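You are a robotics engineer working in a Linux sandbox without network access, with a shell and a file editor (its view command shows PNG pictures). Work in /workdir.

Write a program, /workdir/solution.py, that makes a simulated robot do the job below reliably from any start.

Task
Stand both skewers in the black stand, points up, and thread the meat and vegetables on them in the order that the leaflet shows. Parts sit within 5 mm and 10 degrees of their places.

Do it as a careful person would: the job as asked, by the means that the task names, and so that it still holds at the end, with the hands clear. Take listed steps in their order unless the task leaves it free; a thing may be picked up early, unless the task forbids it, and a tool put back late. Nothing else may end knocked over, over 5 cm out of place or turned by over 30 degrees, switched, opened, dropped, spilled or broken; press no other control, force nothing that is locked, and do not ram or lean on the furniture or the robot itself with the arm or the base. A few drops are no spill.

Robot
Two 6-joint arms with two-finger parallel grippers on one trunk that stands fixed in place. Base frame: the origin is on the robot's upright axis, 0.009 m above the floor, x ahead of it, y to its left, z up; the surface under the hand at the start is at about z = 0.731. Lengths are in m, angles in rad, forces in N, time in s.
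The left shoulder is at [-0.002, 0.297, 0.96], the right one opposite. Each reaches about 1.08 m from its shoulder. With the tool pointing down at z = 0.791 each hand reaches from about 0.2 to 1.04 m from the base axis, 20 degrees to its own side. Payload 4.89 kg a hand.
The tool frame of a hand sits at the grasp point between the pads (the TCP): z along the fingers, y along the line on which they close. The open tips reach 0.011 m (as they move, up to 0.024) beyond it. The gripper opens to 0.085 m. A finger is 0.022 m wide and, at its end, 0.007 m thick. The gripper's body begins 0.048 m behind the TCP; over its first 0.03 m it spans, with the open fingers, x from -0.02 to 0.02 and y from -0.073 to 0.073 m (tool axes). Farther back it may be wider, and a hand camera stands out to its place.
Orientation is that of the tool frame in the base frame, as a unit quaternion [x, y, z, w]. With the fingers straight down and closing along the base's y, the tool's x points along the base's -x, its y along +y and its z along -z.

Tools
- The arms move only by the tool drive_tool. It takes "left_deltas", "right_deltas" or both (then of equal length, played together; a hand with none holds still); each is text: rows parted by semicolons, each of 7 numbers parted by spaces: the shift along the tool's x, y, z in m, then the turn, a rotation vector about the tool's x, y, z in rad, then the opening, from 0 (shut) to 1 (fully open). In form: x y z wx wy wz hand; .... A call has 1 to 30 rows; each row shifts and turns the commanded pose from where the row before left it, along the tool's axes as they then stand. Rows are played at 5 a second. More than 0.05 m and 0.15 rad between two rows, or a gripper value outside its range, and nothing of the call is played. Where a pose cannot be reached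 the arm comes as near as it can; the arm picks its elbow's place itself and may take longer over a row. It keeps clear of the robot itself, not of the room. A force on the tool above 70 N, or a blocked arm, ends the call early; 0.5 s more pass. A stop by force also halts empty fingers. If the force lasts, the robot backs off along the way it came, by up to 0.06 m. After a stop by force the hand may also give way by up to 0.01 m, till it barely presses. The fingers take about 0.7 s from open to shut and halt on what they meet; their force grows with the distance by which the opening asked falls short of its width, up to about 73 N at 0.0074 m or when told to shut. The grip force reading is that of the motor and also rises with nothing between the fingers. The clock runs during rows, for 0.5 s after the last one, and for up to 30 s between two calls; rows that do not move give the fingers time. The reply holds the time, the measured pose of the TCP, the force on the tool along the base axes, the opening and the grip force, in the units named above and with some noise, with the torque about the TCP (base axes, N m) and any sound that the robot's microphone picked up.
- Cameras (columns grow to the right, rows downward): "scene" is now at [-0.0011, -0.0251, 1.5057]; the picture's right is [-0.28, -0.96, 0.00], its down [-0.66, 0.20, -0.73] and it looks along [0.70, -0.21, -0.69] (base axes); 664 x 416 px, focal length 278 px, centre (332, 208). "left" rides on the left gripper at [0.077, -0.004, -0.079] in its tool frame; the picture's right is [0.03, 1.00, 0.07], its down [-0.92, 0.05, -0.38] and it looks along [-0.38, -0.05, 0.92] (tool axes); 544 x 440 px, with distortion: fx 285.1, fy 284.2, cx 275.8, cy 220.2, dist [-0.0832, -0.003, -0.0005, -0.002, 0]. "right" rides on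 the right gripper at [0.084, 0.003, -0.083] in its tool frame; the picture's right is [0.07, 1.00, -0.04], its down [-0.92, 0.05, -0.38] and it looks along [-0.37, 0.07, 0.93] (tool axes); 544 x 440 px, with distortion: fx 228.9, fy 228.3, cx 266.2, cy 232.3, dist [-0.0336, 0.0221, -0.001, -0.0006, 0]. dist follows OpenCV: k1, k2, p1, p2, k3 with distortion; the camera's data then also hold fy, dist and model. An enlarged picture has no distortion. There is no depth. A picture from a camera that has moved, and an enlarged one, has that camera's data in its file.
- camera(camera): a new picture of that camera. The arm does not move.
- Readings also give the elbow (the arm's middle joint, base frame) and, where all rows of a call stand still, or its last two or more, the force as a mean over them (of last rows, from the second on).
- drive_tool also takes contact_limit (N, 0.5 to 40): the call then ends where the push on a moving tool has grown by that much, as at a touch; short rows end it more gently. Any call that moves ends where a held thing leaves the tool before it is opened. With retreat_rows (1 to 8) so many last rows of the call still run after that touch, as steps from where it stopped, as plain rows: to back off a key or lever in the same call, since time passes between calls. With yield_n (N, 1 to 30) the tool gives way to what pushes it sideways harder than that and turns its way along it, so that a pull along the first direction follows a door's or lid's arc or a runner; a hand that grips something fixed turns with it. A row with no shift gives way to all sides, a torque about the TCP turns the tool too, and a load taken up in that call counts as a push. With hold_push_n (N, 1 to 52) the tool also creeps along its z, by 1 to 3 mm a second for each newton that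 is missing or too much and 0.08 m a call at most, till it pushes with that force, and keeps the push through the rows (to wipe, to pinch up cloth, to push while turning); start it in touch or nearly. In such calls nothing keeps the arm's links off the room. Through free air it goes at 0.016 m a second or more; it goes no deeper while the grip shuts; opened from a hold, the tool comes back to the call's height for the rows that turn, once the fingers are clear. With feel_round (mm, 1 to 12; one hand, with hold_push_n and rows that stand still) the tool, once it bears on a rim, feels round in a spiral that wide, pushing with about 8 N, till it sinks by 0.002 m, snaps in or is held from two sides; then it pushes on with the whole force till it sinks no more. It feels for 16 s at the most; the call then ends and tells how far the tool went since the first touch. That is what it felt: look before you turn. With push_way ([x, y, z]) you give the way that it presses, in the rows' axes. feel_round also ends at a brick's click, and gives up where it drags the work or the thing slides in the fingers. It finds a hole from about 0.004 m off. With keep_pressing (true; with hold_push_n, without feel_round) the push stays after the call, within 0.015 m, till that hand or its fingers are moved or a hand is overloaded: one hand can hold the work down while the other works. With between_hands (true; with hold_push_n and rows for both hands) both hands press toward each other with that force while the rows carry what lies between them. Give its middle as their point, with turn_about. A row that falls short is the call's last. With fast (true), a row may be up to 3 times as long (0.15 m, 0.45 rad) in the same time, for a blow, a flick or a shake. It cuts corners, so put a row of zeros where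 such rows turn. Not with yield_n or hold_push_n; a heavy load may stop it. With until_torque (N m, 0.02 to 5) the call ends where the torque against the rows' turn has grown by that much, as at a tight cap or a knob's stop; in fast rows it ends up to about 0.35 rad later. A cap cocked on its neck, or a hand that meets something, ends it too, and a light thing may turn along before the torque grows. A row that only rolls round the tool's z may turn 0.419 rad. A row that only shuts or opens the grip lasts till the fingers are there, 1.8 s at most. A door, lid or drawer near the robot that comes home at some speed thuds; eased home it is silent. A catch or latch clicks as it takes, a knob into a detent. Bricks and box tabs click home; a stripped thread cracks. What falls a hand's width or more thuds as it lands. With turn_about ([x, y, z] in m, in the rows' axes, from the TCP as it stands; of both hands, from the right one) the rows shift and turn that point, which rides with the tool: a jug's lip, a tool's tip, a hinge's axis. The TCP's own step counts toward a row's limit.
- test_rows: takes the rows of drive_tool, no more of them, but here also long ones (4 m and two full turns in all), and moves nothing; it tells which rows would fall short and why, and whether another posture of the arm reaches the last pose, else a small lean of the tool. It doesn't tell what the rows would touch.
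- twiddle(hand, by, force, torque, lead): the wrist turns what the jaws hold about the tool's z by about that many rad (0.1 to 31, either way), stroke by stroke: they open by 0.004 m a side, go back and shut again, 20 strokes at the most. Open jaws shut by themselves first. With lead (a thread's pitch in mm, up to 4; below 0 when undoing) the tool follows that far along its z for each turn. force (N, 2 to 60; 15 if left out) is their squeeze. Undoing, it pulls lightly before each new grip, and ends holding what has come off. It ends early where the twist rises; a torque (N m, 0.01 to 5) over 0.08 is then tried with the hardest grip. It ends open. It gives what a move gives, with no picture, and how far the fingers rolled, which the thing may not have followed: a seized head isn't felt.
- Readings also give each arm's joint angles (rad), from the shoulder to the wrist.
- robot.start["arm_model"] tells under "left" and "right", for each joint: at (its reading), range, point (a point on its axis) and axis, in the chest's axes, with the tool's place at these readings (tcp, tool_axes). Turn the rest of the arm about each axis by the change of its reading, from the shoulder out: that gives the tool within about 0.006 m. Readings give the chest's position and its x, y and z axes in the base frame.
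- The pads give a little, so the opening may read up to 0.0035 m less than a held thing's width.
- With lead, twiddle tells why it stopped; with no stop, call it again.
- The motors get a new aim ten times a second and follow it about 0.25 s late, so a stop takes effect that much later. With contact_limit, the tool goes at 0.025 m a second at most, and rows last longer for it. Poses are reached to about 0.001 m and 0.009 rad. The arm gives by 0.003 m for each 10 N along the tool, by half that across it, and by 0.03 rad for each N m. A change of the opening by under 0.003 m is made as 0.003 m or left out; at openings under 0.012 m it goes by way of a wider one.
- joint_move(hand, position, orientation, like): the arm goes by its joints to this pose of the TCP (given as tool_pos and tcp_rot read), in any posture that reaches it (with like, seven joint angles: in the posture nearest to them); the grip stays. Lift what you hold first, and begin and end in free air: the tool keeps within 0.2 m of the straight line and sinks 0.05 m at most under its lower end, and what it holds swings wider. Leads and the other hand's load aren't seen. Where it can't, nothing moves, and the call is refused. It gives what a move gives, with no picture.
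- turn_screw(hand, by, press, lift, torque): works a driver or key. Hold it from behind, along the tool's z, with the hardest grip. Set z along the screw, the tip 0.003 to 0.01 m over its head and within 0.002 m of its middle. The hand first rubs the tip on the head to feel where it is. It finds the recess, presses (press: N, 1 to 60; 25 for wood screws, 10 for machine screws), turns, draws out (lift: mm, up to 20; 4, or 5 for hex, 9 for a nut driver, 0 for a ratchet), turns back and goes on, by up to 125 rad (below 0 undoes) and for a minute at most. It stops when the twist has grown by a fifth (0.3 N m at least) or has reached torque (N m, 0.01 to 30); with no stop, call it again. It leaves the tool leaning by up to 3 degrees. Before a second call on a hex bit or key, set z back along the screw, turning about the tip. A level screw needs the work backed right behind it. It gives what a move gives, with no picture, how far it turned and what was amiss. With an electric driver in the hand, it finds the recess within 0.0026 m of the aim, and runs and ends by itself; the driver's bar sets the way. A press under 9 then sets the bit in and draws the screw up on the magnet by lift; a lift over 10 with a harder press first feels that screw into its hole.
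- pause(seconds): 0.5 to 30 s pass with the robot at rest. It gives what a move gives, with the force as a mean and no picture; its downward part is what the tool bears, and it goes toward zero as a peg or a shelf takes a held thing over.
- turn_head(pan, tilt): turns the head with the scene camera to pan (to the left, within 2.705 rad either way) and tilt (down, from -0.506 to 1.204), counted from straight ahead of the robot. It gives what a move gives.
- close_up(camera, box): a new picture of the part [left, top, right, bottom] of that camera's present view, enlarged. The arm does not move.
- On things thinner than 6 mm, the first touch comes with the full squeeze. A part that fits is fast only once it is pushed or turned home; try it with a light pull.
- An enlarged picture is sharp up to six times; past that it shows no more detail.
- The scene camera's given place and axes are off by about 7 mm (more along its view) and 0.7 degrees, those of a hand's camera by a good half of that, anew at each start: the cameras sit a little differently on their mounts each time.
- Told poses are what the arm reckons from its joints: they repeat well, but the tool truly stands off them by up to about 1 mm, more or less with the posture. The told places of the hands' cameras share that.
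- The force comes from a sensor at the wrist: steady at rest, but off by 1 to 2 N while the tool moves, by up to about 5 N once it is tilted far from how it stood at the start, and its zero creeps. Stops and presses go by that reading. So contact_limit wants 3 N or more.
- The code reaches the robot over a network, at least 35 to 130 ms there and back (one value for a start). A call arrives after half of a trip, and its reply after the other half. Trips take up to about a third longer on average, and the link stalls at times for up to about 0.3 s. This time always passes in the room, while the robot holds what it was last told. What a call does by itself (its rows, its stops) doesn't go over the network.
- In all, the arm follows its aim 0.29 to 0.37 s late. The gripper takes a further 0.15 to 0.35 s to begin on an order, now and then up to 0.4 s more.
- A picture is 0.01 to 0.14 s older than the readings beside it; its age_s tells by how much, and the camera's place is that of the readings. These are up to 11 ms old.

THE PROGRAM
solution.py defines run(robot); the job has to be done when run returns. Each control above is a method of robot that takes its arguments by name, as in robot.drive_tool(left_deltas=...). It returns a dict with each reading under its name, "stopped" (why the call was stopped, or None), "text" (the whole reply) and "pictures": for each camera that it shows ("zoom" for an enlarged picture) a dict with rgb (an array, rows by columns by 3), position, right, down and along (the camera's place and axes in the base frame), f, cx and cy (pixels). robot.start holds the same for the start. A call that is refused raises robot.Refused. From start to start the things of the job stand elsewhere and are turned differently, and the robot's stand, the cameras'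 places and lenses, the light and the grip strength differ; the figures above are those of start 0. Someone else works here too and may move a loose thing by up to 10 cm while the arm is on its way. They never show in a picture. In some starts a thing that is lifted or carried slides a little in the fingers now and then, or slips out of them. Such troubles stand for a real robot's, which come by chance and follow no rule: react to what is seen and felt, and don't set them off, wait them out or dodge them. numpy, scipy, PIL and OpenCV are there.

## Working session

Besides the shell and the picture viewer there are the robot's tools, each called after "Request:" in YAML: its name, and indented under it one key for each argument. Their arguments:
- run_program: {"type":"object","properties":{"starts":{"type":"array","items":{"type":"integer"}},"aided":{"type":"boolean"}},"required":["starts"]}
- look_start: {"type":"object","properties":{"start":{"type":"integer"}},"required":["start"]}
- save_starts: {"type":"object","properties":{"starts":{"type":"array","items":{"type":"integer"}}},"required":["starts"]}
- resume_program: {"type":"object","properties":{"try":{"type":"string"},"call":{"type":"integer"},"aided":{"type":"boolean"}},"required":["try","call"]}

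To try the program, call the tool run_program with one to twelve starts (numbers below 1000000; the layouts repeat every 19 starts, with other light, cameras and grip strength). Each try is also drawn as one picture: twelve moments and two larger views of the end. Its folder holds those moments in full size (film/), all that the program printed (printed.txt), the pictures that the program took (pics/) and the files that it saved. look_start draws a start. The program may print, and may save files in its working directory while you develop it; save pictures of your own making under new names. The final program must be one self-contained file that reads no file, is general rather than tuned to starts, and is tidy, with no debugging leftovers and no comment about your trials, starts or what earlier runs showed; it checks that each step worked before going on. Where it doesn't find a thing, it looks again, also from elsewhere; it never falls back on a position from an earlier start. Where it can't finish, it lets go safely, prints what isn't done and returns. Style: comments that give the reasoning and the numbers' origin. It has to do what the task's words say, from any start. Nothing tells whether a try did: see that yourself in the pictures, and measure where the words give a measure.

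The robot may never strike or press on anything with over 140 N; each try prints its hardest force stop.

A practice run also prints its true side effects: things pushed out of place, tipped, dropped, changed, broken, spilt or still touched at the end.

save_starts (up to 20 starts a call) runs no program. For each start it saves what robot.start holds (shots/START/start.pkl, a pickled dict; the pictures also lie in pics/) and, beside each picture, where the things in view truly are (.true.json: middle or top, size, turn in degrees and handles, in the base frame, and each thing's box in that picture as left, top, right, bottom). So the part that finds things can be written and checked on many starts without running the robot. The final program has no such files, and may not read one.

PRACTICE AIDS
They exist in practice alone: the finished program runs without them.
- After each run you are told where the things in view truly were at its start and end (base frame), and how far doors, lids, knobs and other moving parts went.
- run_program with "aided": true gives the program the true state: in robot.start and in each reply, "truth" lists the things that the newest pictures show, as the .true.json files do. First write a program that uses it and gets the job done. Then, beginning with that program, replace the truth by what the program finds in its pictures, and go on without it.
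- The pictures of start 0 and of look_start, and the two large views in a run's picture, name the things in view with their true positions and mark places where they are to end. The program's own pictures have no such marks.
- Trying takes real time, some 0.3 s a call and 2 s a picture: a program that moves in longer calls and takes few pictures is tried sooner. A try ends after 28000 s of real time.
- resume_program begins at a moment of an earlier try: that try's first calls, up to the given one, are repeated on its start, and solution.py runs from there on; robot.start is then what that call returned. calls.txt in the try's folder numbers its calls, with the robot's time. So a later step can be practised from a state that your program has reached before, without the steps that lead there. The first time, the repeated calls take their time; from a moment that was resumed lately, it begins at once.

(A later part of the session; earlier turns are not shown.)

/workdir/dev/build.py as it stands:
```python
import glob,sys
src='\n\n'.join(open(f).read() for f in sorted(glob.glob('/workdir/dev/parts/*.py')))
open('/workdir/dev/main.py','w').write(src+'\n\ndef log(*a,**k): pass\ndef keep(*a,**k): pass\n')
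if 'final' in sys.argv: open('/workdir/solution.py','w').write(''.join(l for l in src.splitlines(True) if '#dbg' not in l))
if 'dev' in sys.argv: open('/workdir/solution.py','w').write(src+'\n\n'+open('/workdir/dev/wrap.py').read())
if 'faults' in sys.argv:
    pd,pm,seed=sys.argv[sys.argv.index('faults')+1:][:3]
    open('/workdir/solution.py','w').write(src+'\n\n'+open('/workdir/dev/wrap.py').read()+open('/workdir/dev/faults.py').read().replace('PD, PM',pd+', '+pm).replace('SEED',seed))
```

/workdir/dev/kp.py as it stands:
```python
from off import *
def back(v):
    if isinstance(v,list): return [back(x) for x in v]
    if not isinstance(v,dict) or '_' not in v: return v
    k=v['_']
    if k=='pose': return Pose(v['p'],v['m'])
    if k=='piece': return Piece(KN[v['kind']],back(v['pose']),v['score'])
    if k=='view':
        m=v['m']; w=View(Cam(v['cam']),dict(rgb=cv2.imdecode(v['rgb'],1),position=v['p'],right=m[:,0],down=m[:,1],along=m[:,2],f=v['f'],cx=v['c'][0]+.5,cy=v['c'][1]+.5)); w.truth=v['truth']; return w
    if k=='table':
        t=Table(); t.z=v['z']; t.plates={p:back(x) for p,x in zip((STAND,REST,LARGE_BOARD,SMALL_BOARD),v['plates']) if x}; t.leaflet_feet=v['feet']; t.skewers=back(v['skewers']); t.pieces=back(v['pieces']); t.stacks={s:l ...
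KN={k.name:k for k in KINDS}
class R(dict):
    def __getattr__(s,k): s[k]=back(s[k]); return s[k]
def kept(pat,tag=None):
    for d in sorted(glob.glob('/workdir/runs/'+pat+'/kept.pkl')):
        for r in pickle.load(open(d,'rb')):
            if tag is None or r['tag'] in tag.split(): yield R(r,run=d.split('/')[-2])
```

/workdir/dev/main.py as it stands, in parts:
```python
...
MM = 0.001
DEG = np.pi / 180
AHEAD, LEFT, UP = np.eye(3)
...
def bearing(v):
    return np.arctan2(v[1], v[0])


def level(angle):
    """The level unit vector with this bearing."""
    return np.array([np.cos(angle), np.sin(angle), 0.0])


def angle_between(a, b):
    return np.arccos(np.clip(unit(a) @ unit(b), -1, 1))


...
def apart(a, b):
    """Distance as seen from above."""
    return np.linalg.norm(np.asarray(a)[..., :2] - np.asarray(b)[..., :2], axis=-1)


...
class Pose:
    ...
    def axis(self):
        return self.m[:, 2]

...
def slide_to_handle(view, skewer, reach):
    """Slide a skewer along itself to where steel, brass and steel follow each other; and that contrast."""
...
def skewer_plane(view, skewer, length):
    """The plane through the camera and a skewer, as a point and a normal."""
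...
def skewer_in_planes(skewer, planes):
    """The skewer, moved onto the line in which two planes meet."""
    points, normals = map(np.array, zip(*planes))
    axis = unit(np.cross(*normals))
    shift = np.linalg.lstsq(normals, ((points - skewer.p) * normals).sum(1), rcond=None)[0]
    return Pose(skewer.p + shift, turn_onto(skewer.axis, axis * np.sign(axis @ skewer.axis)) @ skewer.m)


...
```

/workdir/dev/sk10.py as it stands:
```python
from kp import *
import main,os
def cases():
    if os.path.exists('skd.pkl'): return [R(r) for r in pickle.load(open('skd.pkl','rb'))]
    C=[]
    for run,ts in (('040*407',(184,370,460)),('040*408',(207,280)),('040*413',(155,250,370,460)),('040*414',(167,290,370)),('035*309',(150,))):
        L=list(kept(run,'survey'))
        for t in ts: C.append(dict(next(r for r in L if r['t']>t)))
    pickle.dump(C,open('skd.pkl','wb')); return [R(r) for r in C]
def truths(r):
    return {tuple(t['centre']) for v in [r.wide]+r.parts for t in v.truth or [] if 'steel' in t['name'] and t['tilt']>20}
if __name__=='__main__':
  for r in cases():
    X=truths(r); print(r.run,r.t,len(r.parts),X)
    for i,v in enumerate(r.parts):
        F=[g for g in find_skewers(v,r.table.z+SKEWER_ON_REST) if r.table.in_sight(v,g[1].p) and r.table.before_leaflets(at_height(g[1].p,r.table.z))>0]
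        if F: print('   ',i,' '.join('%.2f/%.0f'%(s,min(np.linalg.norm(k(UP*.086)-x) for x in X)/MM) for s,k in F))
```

```bash
cd /workdir/dev; grep -v "feel\|pinch" ../runs/046_start526/log.txt | head -60 | cut -c1-190; cat parts/50_find.py
```

```text
  33.8 stand by scene 0.987 [0. 0. 0.] | err [21.6 -8.3 -5. ] tilt 0
  89.2 refused 3 it found no way there; nothing moved 
  91.4 refused 2 it found no way there; nothing moved 
  92.9 refused 1 it found no way there; nothing moved 
  94.1 refused 0 it found no way there; nothing moved 
 118.6 stand by scene 0.787 [-14.9   7.2   0. ] | err [ 6.7 -1.2 -5. ] tilt 0
 118.6 ready 0.777 [ 0.878 -0.088  0.736] 131 17 (36.9 40.1) ([-0.3  3.3 -1.4] [-0.6  3.3 -0.8] [ 5.9 -5.3 -3.4]) | err [ 0.4 -0.7  0.2] tilt 0
 126.6 stand by scene 0.928 [0.216 0.026 0.   ] | err [ 0.6 -0.7  0.2] tilt 0
 126.6   plane scene -5 1.25 1 0.00645 0.0158 
 126.6   plane scene 1.25 -0.625 3.13 0.00266 0.0307 
 126.6 skewer seen 0.642 [ 0.686 -0.008  0.763] [ 0.087 -0.996  0.   ] 
 126.6 skewer seen 0.575 [ 0.747 -0.003  0.763] [ 0.087 -0.996  0.   ] 
 126.6 plan right -48.6 45 [ 0.686 -0.008  0.763] 
 140.7   plane right 2.78e-14 0.561 -0.659 0.0995 0.498 
 140.7   plane right 1.39e-14 0.322 0.414 0.101 0.504 
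 140.7   plane right 1 -1.31 -3.42 0.301 0.786 
 140.7   plane right 1.39e-14 -1.35 0.05 0.299 0.79 
 140.7 skewer 0.115 [ 0.118 -0.991 -0.055] | err [ 2.2 -0.5 -2. ] tilt 90
 140.7 ! SETBACK new (0) the skewer is not where it was 
 152.0 stand by scene 0.922 [-0.075  0.109  0.   ] | err [ 0.5 -0.5  0.2] tilt 0
 152.0   plane scene 1.75 1.38 -6.75 0.0081 0.0181 
 152.0   plane scene 3.75 -1.38 1.38 0.0158 0.0408 
 152.0 skewer seen 0.599 [ 0.746 -0.003  0.763] [ 0.087 -0.996  0.   ] 
 152.0 skewer seen 0.642 [ 0.687 -0.008  0.763] [ 0.087 -0.996  0.   ] 
 152.0 plan right -48.6 45 [ 0.746 -0.003  0.763] 
 165.6   plane right 2.78e-14 0.417 -0.41 0.199 0.615 
 165.6   plane right 1.39e-14 0.423 0.00641 0.199 0.615 
 165.6   plane right 1.25 -0.148 -0.977 0.24 0.679 
 165.6   plane right 1.39e-14 -0.37 -0.2 0.242 0.68 
 165.6 skewer 0.936 [ 0.098 -0.995 -0.013] | err [ 1.2 -0.8  1.7] tilt 90
 171.8 shut 0.0049 47.9 [-0.3  1.8  2.1] 
 186.8 stand by scene 0.938 [ 0.289 -0.182  0.   ] | err [ 0.8 -0.7  0.2] tilt 0
 186.8 stand by hand 0.259 | err [0.7 1.2 0.2] tilt 0
 186.8   plane scene -3.25 1.17 0.346 0.271 0.674 
 186.8   plane scene 1.39e-14 1.14 0.0714 0.268 0.664 
 186.8 held [ 0.6  3.3 -1.5] [ 0.004 -0.008  1.   ] | err [0.4 1.7 0.6] tilt 1
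 193.6 inserted [-0.7    0.161 -1.195] [-0.1  2.7  2.5] 
 269.0 stand by scene 0.895 [-0.2 -1.7  0. ] | err [ 0.5 -0.4  0.2] tilt 0
 269.0   plane scene 0.75 -0.845 1.51 0.263 0.628 
 269.0 stack 0 0 (0.036) 
 269.0   plane scene 1.5 0.875 1.38 0.00522 0.0319 
 269.0 skewer seen 0.607 [ 0.687 -0.008  0.763] [ 0.087 -0.996  0.   ] 
 269.0 plan right -35 45 [ 0.687 -0.008  0.763] 
 293.9   plane right 0.25 0.4 -0.771 0.0982 0.481 
 293.9   plane right 1.39e-14 0.394 -0.0303 0.0979 0.488 
 293.9   plane right 1.5 -1.48 -3.6 0.28 0.757 
 293.9   plane right -0.25 -1.36 0.179 0.281 0.767 
 293.9 skewer 0.127 [ 0.119 -0.992 -0.045] | err [ 2.4 -0.7 -1.3] tilt 90
 293.9 ! SETBACK new (1) the skewer is not where it was 
 305.3 stand by scene 0.909 [-0.102 -0.269  0.   ] | err [ 0.4 -0.7  0.2] tilt 0
 305.3   plane scene -1 0.575 1.5 0.244 0.611 
 305.3 stack 0 0 (0.000111) 
 305.3   plane scene 0.75 -1.38 4.38 0.00381 0.0321 
 305.3 skewer seen 0.642 [ 0.687 -0.008  0.763] [ 0.087 -0.996  0.   ] 
 305.3 plan right -22.2 45 [ 0.687 -0.008  0.763] 
 318.5   plane right 0.5 0.331 -0.618 0.109 0.478 
 318.5   plane right 1.39e-14 0.264 0.157 0.108 0.482 
 318.5   plane right 1 -1.31 -3.67 0.279 0.763 
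 318.5   plane right 1.39e-14 -1.33 0.0833 0.281 0.772 
 318.5 skewer 0.0845 [ 0.12  -0.991 -0.055] | err [ 2.8  0.1 -3. ] tilt 90
# ---------------------------------------------------------------- finding the things

SLIDE, SLIDE_AND_SPIN = (1, 1, 0, 0, 0, 0), (1, 1, 0, 0, 0, 1)
SKEWER_SHOWS = 0.3  # sight_skewer gives over 0.4 for a skewer, and under 0.2 for the print behind it
ON_ITS_SIDE = [spin @ rot(LEFT * np.pi / 2) for spin in spins(180, 22.5)]


def hue_and_saturation(rgb):
    chroma = rgb @ REDNESS + 1j * (rgb @ [0, 0.866, -0.866])
    return np.angle(chroma, deg=True), np.abs(chroma) / (rgb.sum(-1) + 0.05)


def brassiness(rgb):
    """From 0 to 1. Brass has hardly any blue, and its hue lies between a tomato's and a pepper's."""
    in_hue = np.clip((30 - np.abs(hue_and_saturation(rgb)[0] - 45)) / 10, 0, 1)
    return in_hue * np.clip(1 - 3 * rgb[..., 2] / (rgb.sum(-1) + 1e-3), 0, 1)


def find_plate(view, plate, z, last_seen=None):
    """Poses that a flat thing may have, with x away from the robot, and how well each fits; the best first."""
    sight = view.sight(plate.tint)
    guesses = search_level(*sight, plate.shape, z, spins(180, 4), 5 * MM, 8) + [last_seen]
    fits = [fit_outline(plate.shape, guess, [sight], SLIDE_AND_SPIN, 10 * MM) for guess in guesses if guess]
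    return sorted(fits, key=lambda fit: -fit[1])


@dataclass(eq=False)
class Piece:
    kind: Kind
    pose: Pose
    score: float


def ring_colours(view, kind, pose, size):
    """48 colours along a piece's outline, drawn at this part of its true size."""
    rim = outline(view, pose(kind.shape), 48)[0] - pose.p
    return sample(view.colours, view.pixels(pose.p + size * rim[None]))[0]


def skin_match(view, kind, pose):
    """1 if the colour just inside this outline is the kind's, falling to 0 outside its ranges."""
    colours = ring_colours(view, kind, pose, 0.87)
    skin = np.median(colours[np.argsort(colours @ kind.tint)[24:]], 0)  # the other half may be a cut face
    outside = [(value - np.clip(value, *limits)) / width
               for value, limits, width in zip(hue_and_saturation(skin), (kind.hue, kind.saturation), (8, 0.05))]
    return float(np.exp(-np.sum(np.square(outside))))


def stands_alone(view, kind, pose):
    """1 if the kind's tint ends at this outline; 0 if it runs on to both sides, as along the table's edge."""
    inside, outside = (ring_colours(view, kind, pose, size) @ kind.tint for size in (0.87, 1.3))
    return float(np.clip((np.percentile(inside, 75) - outside.reshape(2, -1).min(0).max()) / 0.35, 0, 1))


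def upright_turns(kind):
    return spins(90, 30 if kind.square else 90)


def find_pieces(view, table, on_its_side):
    """Everything in this view that might be food."""
    found = []
    for kind in KINDS:
        turns, half = (ON_ITS_SIDE, kind.girth / 2) if on_its_side else (upright_turns(kind), kind.height / 2)
        sight, free = view.sight(kind.tint), SLIDE_AND_SPIN if len(turns) > 1 else SLIDE
        for guess in search_level(*sight, kind.shape, table.z + LARGE_BOARD.top / 2 + half, turns, 2.5 * MM, 14):
            guess.p = view.on_level(view.pixels(guess.p), table.ground(guess.p) + half)
            if skin_match(view, kind, guess) > 0.2:
                pose, fit = fit_outline(kind.shape, guess, [sight], free, 4 * MM)
                found.append(Piece(kind, pose, fit * skin_match(view, kind, pose) * stands_alone(view, kind, pose)))
    return found


def find_bore(view, kind, pose):
    """The way from a piece's middle to the mouth of its bore, and how clearly that shows (0 to 1)."""
    cell, line = 0.25 * MM, unit(view.pose.p - pose.p)
    plane = turn_onto(UP, line)[:, :2]
    steps = np.arange(-80, 81) * cell
    grid = np.stack(np.meshgrid(steps, steps), -1)
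    mouth = kind.height / 2 - 1.5 * MM  # it shows where the rounded lip ends
    patch = sample(view.colours, view.pixels(pose.p + grid @ plane.T))
    radius = np.linalg.norm(grid, axis=-1)
    face = np.median(patch[radius < 11 * MM], 0)
    # The bore is darker than the face. In the middle, where one may see through it, it can be of any colour.
    darker = np.max(face - patch, -1) / (0.4 * face.max() + 1e-6)
    shaded = np.where(radius < 4 * MM, np.abs(darker), darker)
    odd = np.clip(shaded + 2 * np.linalg.norm(unit(patch) - unit(face), axis=-1), 0, 1)
    near = radius[52:-52, 52:-52]
    disc, ring = near < 3.9 * MM, (near > 4.5 * MM) & (near < 7 * MM)
    response = cv2.filter2D(odd.astype(np.float32), -1, (disc / disc.sum() - ring / ring.sum()).astype(np.float32))
    response[radius > 0.95 * mouth] = 0
    peak = response > 0.9 * response.max()
    if not peak.any():
        return pose.axis, 0.0
    aside = plane @ grid[peak].mean(0) * (1 - mouth / np.linalg.norm(view.pose.p - pose.p))
    return unit(aside + line * np.sqrt(mouth ** 2 - aside @ aside)), float(response.max())


def ridges(image, columns):
    """From 0 to 1, how much each pixel is lighter, or darker, than both of those so many columns aside."""
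    rises = [image - np.roll(image, shift, axis=1) for shift in (-columns, columns)]
    ridge = np.maximum(np.maximum(np.minimum(*rises), -np.maximum(*rises)), 0)
    return ridge / (ridge + 0.2)


def slide_to_handle(view, skewer, reach):
    """Slide a skewer along itself to where steel, brass and steel follow each other; and that contrast."""
    toward = view.pose.p - skewer.p
    surface = HANDLE[2] * unit(toward - (toward @ skewer.axis) * skewer.axis)
    slides, run = np.arange(-reach, reach, 0.25 * MM), np.arange(-16, 163) * MM + MM / 2
    pixels = view.pixels(skewer.p + surface + (slides[:, None] + run)[..., None] * skewer.axis)
    colours = sample(view.colours, pixels)
    brass = np.clip(colours @ YELLOWNESS / (colours.sum(-1) + 0.1) / 0.2, 0, 1) * view.shows(pixels)
    handle = brass[:, (run > 0) & (run < 16 * MM)].mean(1)  # the guard may hide 16 mm to either side
    tang = brass[:, run < 0].mean(1)
    shaft = brass[:, run > GUARD[1] + 16 * MM].reshape(len(slides), -1, 16).mean(2).max(1)  # its yellowest 16 mm
    best = np.argmax(handle - tang - 0.3 * shaft)
    return skewer + slides[best] * skewer.axis, float(handle[best] - max(tang[best], shaft[best]))


def find_skewers(view, table):
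    """Scores and rough poses of lying skewers: a thin grey line from a brass patch."""
    z = table.z + SKEWER_ON_REST
    scale = view.scale(view.on_level(np.array(view.rgb.shape[1::-1]) / 2, z))
    brass = np.float32(brassiness(view.colours) * np.minimum(2 * view.colours[..., 0], 1))  # shaded wood is darker
    brass = cv2.GaussianBlur(brass, (0, 0), min(3 * MM * scale, 20))
    seeds = np.argwhere((brass == cv2.dilate(brass, np.ones((15, 15)))) & (brass > 0.25))
    seeds = seeds[table.before_leaflets(view.on_level(seeds[:, ::-1], table.z)) > 0]  # not the printed handles
    ways = np.array([level(angle * DEG) for angle in range(360)])
    along, across = np.arange(28, 165, 4) * MM, np.arange(-12, 13) * MM
    offsets = ways[:, None, None] * along[:, None] + np.cross(UP, ways)[:, None, None] * across[:, None, None]
    found = []
    for seed in sorted(seeds, key=lambda seed: -brass[tuple(seed)])[:12]:
        handle = view.on_level(seed[::-1], z)
        pixels = view.pixels(handle + offsets)
        fan = sample(view.colours, pixels.reshape(360, -1, 2)).reshape(offsets.shape)
        grey = np.clip(1.5 - 10 * hue_and_saturation(fan)[1], 0, 1) * view.shows(pixels)
        blue = fan[..., 2]  # steel outshines the wood most in blue
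        steel = ((ridges(blue, 4) + ridges(blue, 2)) * grey).mean(-1) * grey.mean(-1) * (np.abs(across) < 8.5 * MM)
        way, line = np.unravel_index(steel.argmax(), steel.shape)
        shoulder = handle + np.cross(UP, ways[way]) * across[line] - ways[way] * HANDLE[1] / 2
        skewer, contrast = slide_to_handle(view, Pose(shoulder, turn_onto(UP, ways[way])), 20 * MM)
        if steel.max() > 0.15 and contrast > 0.3 and table.in_sight(view, handle, HANDLE[2]):
            found.append((float(steel.max() * contrast * brass[tuple(seed)]), skewer))
    return found


def close_sight(view, kind, place):
    """As View.sight, but with the onion's rings, glints and other gaps under 5 mm filled in."""
    size = 2 * int(2.5 * MM * view.scale(place)) + 1
    disc = cv2.getStructuringElement(cv2.MORPH_ELLIPSE, (size, size))
    return view, cv2.morphologyEx(view.sight(kind.tint)[1], cv2.MORPH_CLOSE, disc)


def facing_sight(view, kind, pose):
    """As View.sight. Seen along its bore, though, an aubergine is not dark but light."""
    along = angle_between(view.pose.p - pose.p, pose.axis) < 30 * DEG
    return view.sight(kind.tint - 2 * along * kind.tint.mean())


def measure_piece(views, kind, near):
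    """A piece's whole pose from close views: its place from the outlines, its axis from the bore."""
    sights = [close_sight(view, kind, near) for view in views]

    def fitted(places, turns, reach, any_height=True):
        guesses = itertools.starmap(Pose, itertools.product(places, turns))
        return best_fit(kind.shape, guesses, sights, (1, 1, any_height, 0, 0, len(turns) > 1), reach)

    # From afar, a leaning piece is misplaced by up to 20 mm.
    pose, fit = fitted(near + pattern(10 * MM, 20 * MM), upright_turns(kind), 8 * MM, any_height=False)
    lying = fitted([pose.p], ON_ITS_SIDE, 6 * MM)
    for reach in (5 * MM, 3 * MM, 3 * MM):
        bores = [way * clear for way, clear in (find_bore(view, kind, pose) for view in views) if clear > 0.4]
        if bores:
            lean = turn_onto(UP, np.sum(bores, 0))
            pose, fit = fitted([pose.p], [lean @ turn for turn in upright_turns(kind)], reach)
    if not bores or lying[1] > fit + 0.2:
        pose, fit = lying
    return Piece(kind, pose, fit * skin_match(views[0], kind, pose))


def sight_skewer(view, skewer, reach, length):
    """The skewer, moved across the line of sight to where this view shows it; and how clearly it shows.

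    The brass handle gives its place. The shaft gives only its direction, as the glint on it is off its middle.
    """
    aside, cell = unit(np.cross(skewer.axis, view.pose.p - skewer.p)), 0.25 * MM
    across = np.arange(-reach - 11 * MM, reach + 11 * MM, cell)

    def strip(run):
        return sample(view.colours, view.pixels(skewer(run[:, None] * UP)[:, None] + across[:, None] * aside))

    grip = np.arange(3, 18) * MM
    brass = brassiness(cv2.GaussianBlur(strip(grip), (11, 1), 2)).mean(0)
    inner, outer = (int(edge / cell) for edge in (HANDLE[2] - MM, HANDLE[2] + MM))
    contrast = np.minimum(*(np.roll(brass, way * inner) - np.roll(brass, way * outer) for way in (-1, 1)))

    run = np.arange(SHAFT[0] + 12 * MM, length, 2 * MM)
    light = cv2.GaussianBlur(strip(run)[..., 2], (21, 1), MM / cell)
    ridge = ridges(light, 14)
    lines = np.array(list(itertools.product(np.flatnonzero(np.abs(across) < reach), repeat=2)))
    share = (run - grip.mean()) / (length - grip.mean())
    columns = np.rint(lines[:, :1] * (1 - share) + lines[:, 1:] * share).astype(int)
    about = np.arange(-6, 7)
    scores = ridge[np.arange(len(run)), columns].mean(1) + contrast[lines[:, :1] + about].max(1)
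    first, last = across[lines[scores > 0.985 * scores.max()]].mean(0)
    near = lines[scores.argmax(), 0] + about
    middle = across[near[contrast[near].argmax()]]
    low = skewer(grip.mean() * UP) + middle * aside
    high = skewer(length * UP) + (middle + last - first) * aside
    log('  plane', view.camera.name, middle / MM, (first - middle) / MM, (last - first) / MM, contrast[near].max(), scores.max())  #dbg
    return pose_with(turn_onto(skewer.axis, high - low) @ skewer.m, grip.mean() * UP, low), float(scores.max())


def skewer_plane(view, skewer, length):
    """The plane through the camera and a skewer, as a point and a normal."""
    skewer = slide_to_handle(view, sight_skewer(view, skewer, 20 * MM, length)[0], 15 * MM)[0]
    skewer, clear = sight_skewer(view, skewer, 5 * MM, length)
    if clear < SKEWER_SHOWS:
        raise Setback("the skewer is not where it should be")
    return view.pose.p, unit(np.cross(skewer.axis, skewer.p - view.pose.p))


def skewer_in_planes(skewer, planes):
    """The skewer, moved onto the line in which two planes meet."""
    points, normals = map(np.array, zip(*planes))
    axis = unit(np.cross(*normals))
    shift = np.linalg.lstsq(normals, ((points - skewer.p) * normals).sum(1), rcond=None)[0]
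    return Pose(skewer.p + shift, turn_onto(skewer.axis, axis * np.sign(axis @ skewer.axis)) @ skewer.m)
```

```bash
cd /workdir/dev && grep "stack" ../runs/046_start528/log.txt | tail -26 | cut -c1-120; grep -v "feel\|pinch " ../runs/046_start524/log.txt | awk '$1>950 && $1<1750' | cut -c1-170
```

```text
1674.7 stack 0 4 (0.637 0.000667) 
1674.7 stack 1 3 (0.548 3.64e-05) 
1813.7 stack 0 4 (0.637 0.00332) 
1813.7 stack 1 4 (0.271 0.108) 
1970.0 stack 0 5 (0.763) 
1970.0 stack 1 4 (0.282 0.1) 
2154.6 stack 0 5 (0.764) 
2154.6 stack 1 4 (0.000195 0.664) 
2223.9 stack 0 5 (0.771) 
2223.9 stack 1 3 (0.289 0.000946) 
2297.8 stack 0 5 (0.773) 
2297.8 stack 1 3 (0.363 0.00376) 
2373.1 stack 0 5 (0.765) 
2373.1 stack 1 3 (0.333 0.000741) 
2447.6 stack 0 5 (0.77) 
2447.6 stack 1 3 (0.315 0.00552) 
2521.7 stack 0 5 (0.774) 
2521.7 stack 1 3 (0.302 0.00505) 
2595.3 stack 0 5 (0.776) 
2595.3 stack 1 3 (0.336 0.000824) 
2669.1 stack 0 5 (0.776) 
2669.1 stack 1 3 (0.314 0.000558) 
2745.8 stack 0 5 (0.781) 
2745.8 stack 1 3 (0.317 0.00108) 
2757.3 stack 0 5 (0.763) 
2757.3 stack 1 3 (0.311 0.0051) 
 951.5 stand by scene 0.87 [-0.768  0.627  0.   ] | err [-0.9  1.1 -0.5] tilt 0
 951.5 stack 0 2 (0.812 0) 
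 951.5 stack 1 2 (0.706 0.0998) 
 963.8 inspect pepper 0.874 pepper 0.555 [ 0.984 -0.178  0.   ] | err [ 0.4 -0.2 -0.3] tilt 84
 977.3 last look left 7.61 -10.3 0.299 [0.542 0.892 0.   ] | err [ 1.   0.7 -0.9] tilt 84
 977.3 ! SETBACK thread_next (0) the pepper is not where it was 
 988.4 stand by scene 0.867 [ 0.013 -0.153  0.   ] | err [-0.9  0.9 -0.5] tilt 0
 988.4 stack 0 2 (0.808 0) 
 988.4 stack 1 2 (0.696 0.096) 
1000.3 inspect pepper 0.888 pepper 0.575 [ 0.975 -0.222  0.   ] | err [ 1.3 -0.3 -2.3] tilt 84
1013.0 last look left 7.17 -12.8 0.325 [-0.901  0.957  0.   ] | err [ 0.4  0.6 -0.9] tilt 84
1013.0 ! SETBACK thread_next (0) the pepper is not where it was 
1088.8 stand by scene 0.873 [0.091 0.204 0.   ] | err [-0.8  1.1 -0.5] tilt 0
1088.8 stack 0 2 (0.819 0) 
1088.8 stack 1 2 (0.68 0.109) 
1109.5 inspect pepper 0.878 pepper 0.59 [ 0.976 -0.219  0.   ] | err [ 1.5 -0.  -2.2] tilt 84
1122.2 last look right 13.4 167 0.501 [-2.3 -0.4  0. ] | err [-0.7 -0.4 -0.9] tilt 84
1149.7 pinched 1.3 2.2 3.6 0 
1149.7   sight 0.507 [-1.4 -0.5 -3.8] 
1152.0   sight 0.543 [-1.4  0.9  4. ] 
1152.0 in hand [-0.   0.   7.8] 2.1 3.2 | err [ 6.6 -0.9 -0.6] tilt 84
1162.6 ! SETBACK thread_next (0) the pepper did not come up with the fingers 
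1238.9 stand by scene 0.878 [-0.072  0.037  0.   ] | err [-0.8  1.2 -0.5] tilt 0
1238.9 stack 0 2 (0.804 0) 
1238.9 stack 1 2 (0.669 0.123) 
1258.0 inspect pepper 0.907 pepper 0.798 [ 0.974 -0.226  0.   ] | err [ 0.2 -0.3 -2.2] tilt 88
1270.5 last look right 13.1 167 0.667 [-1.073  0.113  0.   ] | err [-0.8 -0.2 -0.9] tilt 88
1395.2 pinched -0.14 0.2 2.42 0.3 
1395.2   sight 0.588 [-1.3  0.1 -4.1] 
1397.5   sight 0.747 [-1.3  0.8  3.3] 
1397.5 in hand [-0.   0.   7.4] 0.0834 1.7 | err [ 7.  -1.5 -0.3] tilt 88
1408.0 ! SETBACK thread_next (0) the pepper did not come up with the fingers 
1484.7 stand by scene 0.872 [-0.011 -0.017  0.   ] | err [-0.9  1.2 -0.5] tilt 0
1484.7 stack 0 2 (0.8 0) 
1484.7 stack 1 2 (0.669 0.11) 
1504.2 inspect pepper 0.928 pepper 0.808 [ 0.985 -0.174  0.   ] | err [ 1.2  0.2 -2.3] tilt 88
1517.5 last look left 13.4 -21.3 0.423 [-1.148 -0.191  0.   ] | err [ 0.   0.1 -0.9] tilt 88
1572.0 pinched 0.55 1.16 3.36 0 
1572.0   sight 0.719 [-0.369  0.073  0.036] 
1574.3   sight 0.633 [-0.369 -0.198  0.391] 
1574.3 in hand [0.04  0.007 0.01 ] -4.46 3.4 | err [ 0.1  0.  -0.8] tilt 88
1590.0 stand by scene 0.848 [ 0.063 -0.     0.   ] | err [-0.8  1.2 -0.5] tilt 0
1590.0 stand by hand 0.616 | err [ 0.6  0.  -0.5] tilt 0
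1596.1   sight 0.722 [-0.137 -0.391  0.381] 
1596.1 in hand [0.218 0.038 0.057] -4.35 3.9 | err [1.  0.6 0.6] tilt 2
1600.1   sight 0.743 [-0.545 -0.213  0.323] 
1600.1 in hand [-0.138 -0.024 -0.036] -4.5 3 | err [0.7 0.5 0.5] tilt 2
1608.8 seated [-0.135  0.281  0.273] [-0.3  0.1  1.3] 3 
1617.0 stand by scene 0.866 [-1.5  1.   0. ] | err [-0.9  1.  -0.5] tilt 0
1617.0 stack 0 3 (0.85 5.49e-14) 
1617.0 stack 1 2 (0.694 0.117) 
1628.8 inspect aubergine 0.761 aubergine 0.786 [-0.032 -0.037  0.999] | err [ 0.5 -0.1 -1. ] tilt 0
1640.9 last look right 0.25 -35 0.896 [-0.186 -0.594  0.   ] | err [ 0.3 -0.7 -0.5] tilt 0
```

```bash
cd /workdir/dev && python build.py dev >/dev/null; cat sk12.py | head -40; cat mt.py; cat > sk13.py <<'EOF'
from kp import *
import sys
n=0
for r in kept('046_start526','take_skewer'):
    if n>=2: break
    for j,v in enumerate(r.views):
        cv2.imwrite(f'/workdir/dev/tmp/s{n}{j}.png',v.rgb[...,::-1])
    n+=1
EOF
mkdir -p tmp; python sk13.py; python mt.py 2 800 tmp/s00.png tmp/s01.png tmp/s10.png tmp/s11.png; ls -la tmp/a.png /workdir/tmp/a.png
```

```text
from sk10 import *
import sk9
from pl1 import world
from data import DIRS
def allcases():
    if os.path.exists('ska.pkl'): return pickle.load(open('ska.pkl','rb'))
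    C=[]
    for d in DIRS+NEW:
        V,T,t=world(d,False); C.append((d[-12:],[V['tile%d'%i] for i in range(3)],t,{tuple(x['centre']) for x in T if 'steel' in x['name']}))
    for d in sorted(glob.glob('../runs/02[38]*')+glob.glob('../runs/03[4-9]*')+glob.glob('../runs/0[4-9]*')):
        r=next(kept(d.split('/')[-1],'survey'),None)
        if r and r.wide.truth and truths(r): C.append((r.run,r.parts,r.table,truths(r)))
    for r in cases(): C.append(('D'+r.run[-3:],r.parts,r.table,truths(r)))
    for c in C:
        c[2].plates={n:c[2].plates.get(p) for n,p in zip('SRLM',(STAND,REST,LARGE_BOARD,SMALL_BOARD))}; c[2].stacks={k:len(s) for k,s in c[2].stacks.items()}
        c[2].pieces=[(p.kind.name,p.pose,p.score) for p in c[2].pieces]
        for v in c[1]: v.__dict__.pop('colours',None); v.__dict__.pop('raw',None)
    pickle.dump(C,open('ska.pkl','wb')); return C
def fixed():
    for n,V,T,X in allcases():
        T.plates={p:T.plates[n] for n,p in zip('SRLM',(STAND,REST,LARGE_BOARD,SMALL_BOARD)) if T.plates[n]}; T.stacks={s:list(RECIPES[s][:k]) for s,k in T.stacks.items()}
        T.pieces=[Piece(KN[a],b,c) for a,b,c in T.pieces]
        yield n,V,T,X
        for v in V: v.__dict__.pop('colours',None)
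if __name__=='__main__':
    for n,V,T,X in fixed():
        if len(sys.argv)>1 and not n.startswith(sys.argv[1]): continue
        F=sorted([g+(i,) for i,v in enumerate(V) for g in find_skewers(v,T)],key=lambda g:-g[0]); K=[]
        for s,k,i in F:
            if not any(apart(o.inverse()(k([UP * GUARD[1], UP * 0.12])), UP).max() < 12 * MM or apart(o.p,k.p)<SAME_PLACE for _,o,_ in K): K.append((s,k,i))
        print(n[-4:],len(X),' '.join('%.2f/%.0f'%(s,min(apart(k(UP*.086),x) for x in X)/MM)+('@%d'%i if len(V)>3 else '') for s,k,i in K[:len(X)+1]),end=' | ',flush=True)
import cv2,sys,glob,numpy as np,os
def montage(ims,out='/workdir/tmp/a.png',cols=3,w=480,labels=None):
    cells=[]
    for k,im in enumerate(ims):
        lab=labels[k] if labels else None
        if isinstance(im,str): lab=lab or os.path.basename(im)[:-4]; im=cv2.imread(im)
        if im.ndim==2: im=cv2.cvtColor(im,cv2.COLOR_GRAY2BGR)
        im=cv2.resize(im,(w,int(w*im.shape[0]/im.shape[1])),interpolation=cv2.INTER_AREA if im.shape[1]>w else cv2.INTER_CUBIC)
        if lab: cv2.putText(im,lab,(3,13),0,0.42,(0,0,0),3);cv2.putText(im,lab,(3,13),0,0.42,(0,255,255),1)
        cells.append(im)
    H=max(c.shape[0] for c in cells); rows=-(-len(cells)//cols)
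    o=np.zeros((rows*H,cols*w,3),np.uint8)
    for k,c in enumerate(cells): o[k//cols*H:k//cols*H+c.shape[0],k%cols*w:k%cols*w+w]=c
    if os.path.exists(out): os.remove(out)
    cv2.imwrite(out,o)
if __name__=='__main__':
    montage(sys.argv[3:],cols=int(sys.argv[1]),w=int(sys.argv[2]))
-rw-r--r-- 1 agent agent 2605185 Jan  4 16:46 /workdir/tmp/a.pngls: cannot access 'tmp/a.png': No such file or directory
```

View /workdir/tmp/a.png

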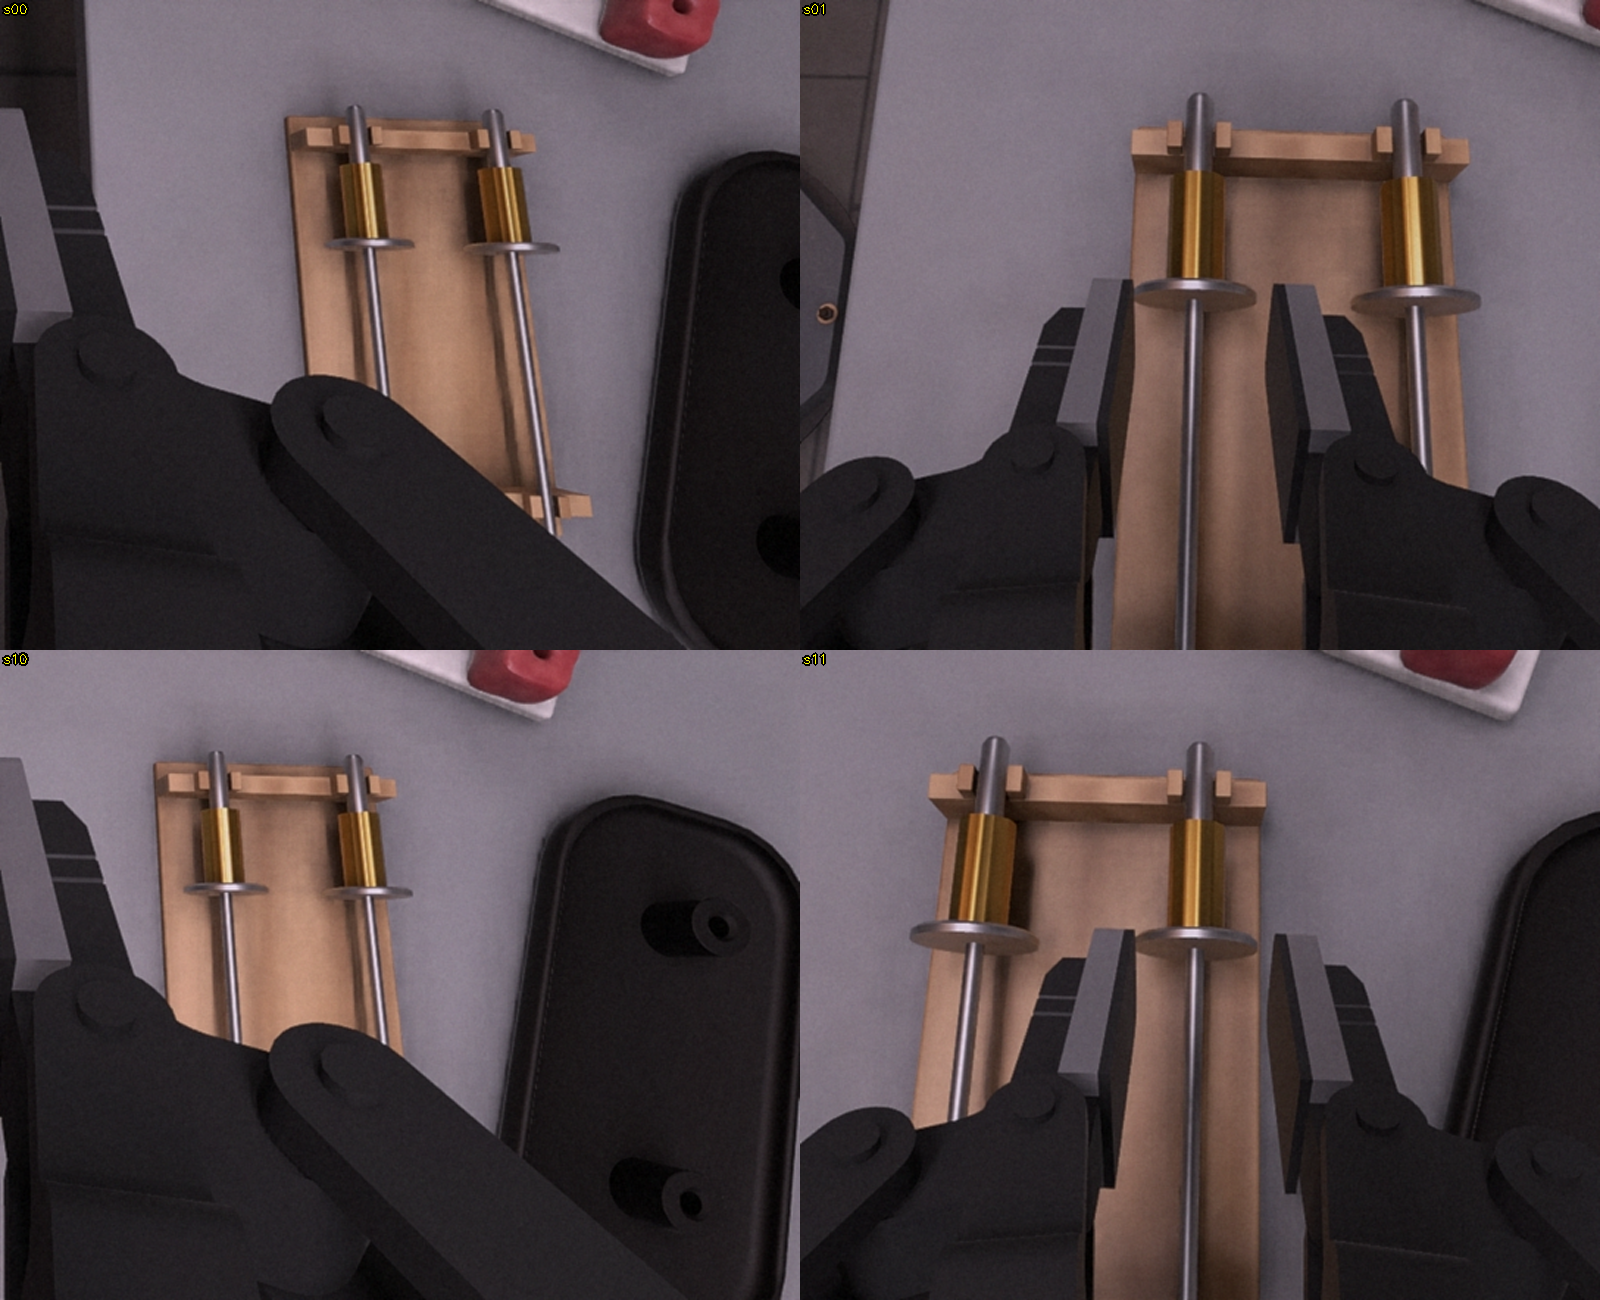

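```bash
cd /workdir/dev && cat > sk14.py <<'EOF'
from kp import *
import sys,os,main
from multiprocessing import Pool
def load(d):
    return [dict(r,run=d.split('/')[-2]) for r in pickle.load(open(d,'rb')) if r['tag'] in('take_skewer','insert') and ('views' in r or 'tool' in r)]
if not os.path.exists('sk14.pkl'):
    with Pool(4) as p: C=sum(p.map(load,sorted(glob.glob('../runs/03[4-9]*/kept.pkl')+glob.glob('../runs/0[4-9]*/kept.pkl'))),[])
    pickle.dump(C,open('sk14.pkl','wb'))
C=pickle.load(open('sk14.pkl','rb'))
def one(i):
    r=R(C[i])
    try:
        if r['tag']=='take_skewer':
            V=r.views; T=(V[1].truth or [])+(V[0].truth or [])
            S=[t for t in T if 'steel' in t['name']]
            if not S: return None
            t=min(S,key=lambda t:np.linalg.norm(t['centre']-r.skewer(UP*.086)))
            if apart(t['centre'],r.skewer(UP*.086))>.025: t=None
            try:
                k=skewer_in_planes(r.skewer,[skewer_plane(v,r.skewer,.12) for v in V]); k,c=slide_to_handle(V[1],k,15*MM)
            except Setback: return (i,'T' if t else 'N',r['run'],r['t'],[99,99,99,99,99,-1])
            if not t: return (i,'N',r['run'],r['t'],[0,0,0,0,0,c])
            rest=next((x for x in T if 'rest' in x['name']),None)
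            e=(k(UP*.086)-t['centre'])/MM; a=level(bearing(k.axis))
            on=rest and abs(t['centre'][2]-rest['centre'][2]-.012)<.0015 and apart(t['centre'],rest['centre'])<.05
            yaw=(bearing(k.axis)/DEG-rest['yaw']+90)%180-90 if on else 0
            return (i,'T' if on else 'F',r['run'],r['t'],[e@a,e@np.cross(UP,a),e[2],yaw,np.arcsin(k.axis[2])/DEG if on else abs(np.arcsin(k.axis[2])/DEG)-abs(90-t['tilt']),c])
        v=r.view; S=[t for t in v.truth or [] if 'steel' in t['name']]
        if not S: return None
        g,err,tool=r.guess,r['error'],r.tool
        t=min(S,key=lambda t:np.linalg.norm(t['centre']-g(UP*.086)))
        try: eye,n=skewer_plane(v,g+err,.19)
        except Setback: return (i,'I',r['run'],r['t'],[99,99,99,99,99,-1])
        h=skewer_in_planes(g,[(tool.p,tool.m[:,1]),(eye-err,n)]); h,c=slide_to_handle(v,h,15*MM)
        e=(h(UP*.086)-t['centre'])/MM; y=tool.m[:,1]
        return (i,'I',r['run'],r['t'],[e@np.cross(UP,y),e@y,e[2],angle_between(h.axis,UP)/DEG-t['tilt'],0,c])
    except Exception as e: return None
if __name__=='__main__':
    with Pool(6) as p: O=[o for o in p.map(one,range(len(C))) if o]
    np.set_printoptions(precision=2,suppress=True,linewidth=200)
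    for k in 'TFIN':
        E=np.array([o[4] for o in O if o[1]==k]); G=E[E[:,0]<99]
        print(k,len(E),len(G),'mean',G.mean(0),'sd',G.std(0),'minc',G[:,5].min().round(2) if len(G) else 0)
        for o in O:
            if o[1]==k and (k=='N' and o[4][5]>.2 or k!='N' and (np.any(np.abs(o[4][:5])>[4,2.5,3.5,1.5,3]) or o[4][5]<.45 and k!='I')): print('   ',o[0],o[2],round(o[3]),np.array(o[4]))
EOF
nproc; free -g | head -2; time python sk14.py
```

```text
2
               total        used        free      shared  buff/cache   available
Mem:               3           0           3           0           0           3
T 169 169 mean [ 0.23  0.02  0.78  0.85 -0.27  0.86] sd [0.75 0.84 1.31 6.67 0.84 0.21] minc 0.05
    8 035_start300 123 [ -0.64  -0.25  -0.76 -14.82  -0.26   0.92]
    12 035_start301 127 [-1.37 -0.31  0.95  7.18  0.97  0.8 ]
    16 035_start302 136 [ 0.94 -0.58  2.06  5.31 -0.06  0.91]
    20 035_start302 407 [ 0.44 -0.43  2.04  5.39 -0.08  0.93]
    33 035_start304 121 [-1.98  0.62 -0.76 12.13  0.09  0.98]
    43 035_start307 169 [  0.05  -0.05   1.09 -13.7   -0.3    0.97]
    45 035_start308 111 [ 0.65  0.42  1.05 11.   -1.42  0.98]
    58 035_start311 112 [-0.48  0.41  0.42 12.85  0.12  0.98]
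    61 035_start311 191 [-0.59  0.9   1.11 -5.53 -0.35  0.96]
    63 035_start313 126 [ 0.86  0.31  1.67 -5.75 -0.09  0.93]
    65 035_start313 171 [  1.18  -0.09   3.77 -14.19   0.57   0.96]
    71 036_start302 137 [ 0.64 -0.72  1.7   5.29  0.    0.93]
    77 036_start306 172 [  0.67  -0.88   0.13 -10.28  -0.02   0.97]
    79 036_start312 130 [0.44 0.24 2.4  4.16 0.19 0.98]
    83 036_start313 126 [ 0.75  0.3   1.42 -5.65 -0.41  0.9 ]
    85 036_start313 172 [  0.93   0.28   3.59 -14.2    0.41   0.92]
    89 036_start314 180 [  0.45  -0.53   1.42 -14.31   0.71   0.98]
    97 036_start316 175 [ 0.47  1.44  0.41 13.4  -0.15  0.77]
    103 036_start318 133 [ 0.53 -0.1   1.33  6.93  0.16  0.96]
    105 036_start318 180 [ 0.74  0.24  0.69 16.28 -0.13  0.98]
    107 036_start320 124 [-0.07  0.14  2.46  7.14  1.42  0.83]
    123 039_start302 144 [ 0.4  -0.67  2.74  5.29  0.61  0.93]
    131 039_start311 124 [-0.62  0.46  1.02 12.87  0.14  0.98]
    133 039_start311 172 [-1.31  0.96  0.73 -5.53 -0.27  0.95]
    135 039_start318 139 [ 0.77  0.03  1.12 16.28 -0.04  0.96]
    137 039_start318 186 [ 0.75 -0.04  2.36  7.    0.39  0.96]
    141 039_start401 184 [ -0.17  -0.39   1.89 -10.49   0.71   0.99]
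    145 039_start402 191 [  0.16  -0.4    2.19 -13.76  -0.     0.86]
    147 039_start403 137 [-0.23  0.12  0.21 10.8  -0.    0.92]
    159 039_start406 104 [ 0.18 -1.5  -0.73 12.89  0.17  0.96]
    161 039_start406 150 [ 0.69 -0.61 -0.26 -5.41 -0.57  0.95]
    165 040_start407 279 [-0.75  0.75  2.59  4.67  0.46  0.98]
    167 040_start408 132 [ 0.71  0.33  2.24 -5.53  0.01  0.74]
    169 040_start408 180 [  0.88   0.92   2.32 -14.01  -0.27   0.75]
    173 040_start409 272 [ -0.46  -1.15  -1.37 -14.31  -0.05   0.93]
    183 040_start411 192 [ 0.09 -0.    0.76 12.93  0.14  0.82]
    190 040_start413 129 [-1.59  0.18 -1.96 16.32 -0.3   0.98]
    191 040_start413 173 [-0.38 -0.37 -0.26  7.01 -0.38  0.97]
    195 040_start414 185 [  0.43  -0.22  -0.33 -14.78  -0.36   0.96]
    197 041_start415 138 [ 0.24 -1.6   0.24  7.15 -0.11  0.83]
    200 041_start416 107 [ 0.63 -0.75  1.62  5.17  0.17  0.93]
    203 041_start416 284 [ 0.42 -0.38  0.45  5.02  0.1   0.94]
    209 041_start417 318 [ 0.1  -0.67  2.02  4.93  0.26  0.73]
    213 041_start418 180 [-0.94  0.53 -1.52 13.72 -0.4   0.98]
    228 041_start421 138 [  0.43  -0.56   1.45 -13.66  -0.08   0.96]
    234 041_start422 136 [ 0.88 -0.31  2.07 10.85 -0.19  0.82]
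    251 041_start423 313 [-0.39  1.08  1.19  7.46 -0.62  0.97]
    256 045_start494 182 [ 0.04 -0.11  2.37 11.92  0.13  0.89]
    262 045_start497 133 [ -0.23  -0.09  -0.18 -13.63  -0.26   0.98]
    270 045_start501 112 [ 0.07 -1.16  2.42 12.72  0.63  0.98]
    272 045_start501 166 [-0.31 -0.04  0.71 -5.64 -0.01  0.99]
    276 045_start502 185 [0.74 0.8  2.79 4.25 0.32 0.94]
    282 045_start508 133 [-0.92 -0.33  0.73  6.98  0.18  0.95]
    284 045_start508 184 [-0.83 -0.06  1.24 16.34  0.14  0.94]
    286 045_start509 143 [ -0.03  -0.38   0.32 -14.9    0.4    0.86]
    290 045_start510 131 [-0.81 -0.49  0.78  7.08  0.51  0.7 ]
    294 045_start511 116 [ 0.81  0.28  2.34  5.17 -0.11  0.9 ]
    296 045_start511 165 [ 1.57 -0.05  3.97  0.   -0.    0.96]
    302 046_start520 136 [-0.02  0.99  0.24 -5.45 -0.5   0.95]
    304 046_start520 188 [ 0.19  0.05  0.84 12.75  0.2   0.96]
    308 046_start521 196 [-1.05 -0.73  0.41  3.92  0.37  0.9 ]
    314 046_start523 430 [  0.18  -0.68   0.92 -13.74   0.11   0.97]
    323 046_start525 189 [-0.43 -0.75 -0.35 13.07  0.12  0.84]
    325 046_start526 141 [ 0.8   2.16 -1.99  1.81 -3.16  0.12]
    328 046_start526 294 [ 1.02  2.3  -1.28  1.82 -2.56  0.13]
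    329 046_start526 318 [ 0.24  2.83 -3.03  1.92 -3.14  0.08]
    330 046_start526 422 [ 1.08  2.31 -1.22  1.95 -2.79  0.07]
    331 046_start526 523 [ 0.82  2.2  -2.17  1.85 -3.21  0.25]
    332 046_start526 624 [ 1.32  2.32 -1.44  1.99 -3.33  0.09]
    333 046_start526 726 [ 1.01  2.35 -1.9   1.86 -3.03  0.15]
    334 046_start526 830 [ 1.16  2.45 -1.38  1.93 -3.1   0.05]
    335 046_start526 931 [ 0.86  2.33 -1.95  1.86 -3.08  0.12]
    336 046_start526 1036 [ 0.74  2.44 -2.76  1.92 -3.69  0.11]
    337 046_start526 1138 [ 0.96  2.45 -1.84  1.93 -2.91  0.07]
    338 046_start527 134 [-0.57  0.19 -0.23 16.21 -0.22  0.97]
    340 046_start527 185 [-0.1  -0.45  0.71  6.81 -0.3   0.97]
    342 046_start528 135 [  0.43   0.     0.26 -14.81  -0.57   0.79]
F 19 19 mean [-0.2   0.06 -0.45  0.    0.27  0.81] sd [1.06 0.71 2.7  0.   1.46 0.18] minc 0.42
    222 041_start419 178 [ 0.92  1.1   0.88  0.   -0.22  0.42]
    225 041_start419 349 [ -2.51   0.12 -10.72   0.     6.16   0.91]
I 145 145 mean [-0.69  0.08 -1.29  0.26  0.    0.73] sd [0.99 0.4  1.11 0.46 0.   0.18] minc -0.02
    38 035_start305 142 [-0.06 -1.05 -3.72  0.22  0.    0.73]
    40 035_start305 187 [-0.59 -0.98 -4.61  0.61  0.    0.61]
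    259 045_start495 161 [-0.36 -1.06 -4.    0.2   0.    0.79]
    261 045_start495 212 [ 0.14 -0.35 -4.32  0.35  0.    0.7 ]
N 10 2 mean [ 0.    0.    0.    0.    0.   -0.54] sd [0.   0.   0.   0.   0.   0.45] minc -0.99
real	0m11.852s
user	0m19.075s
sys	0m3.136s
```

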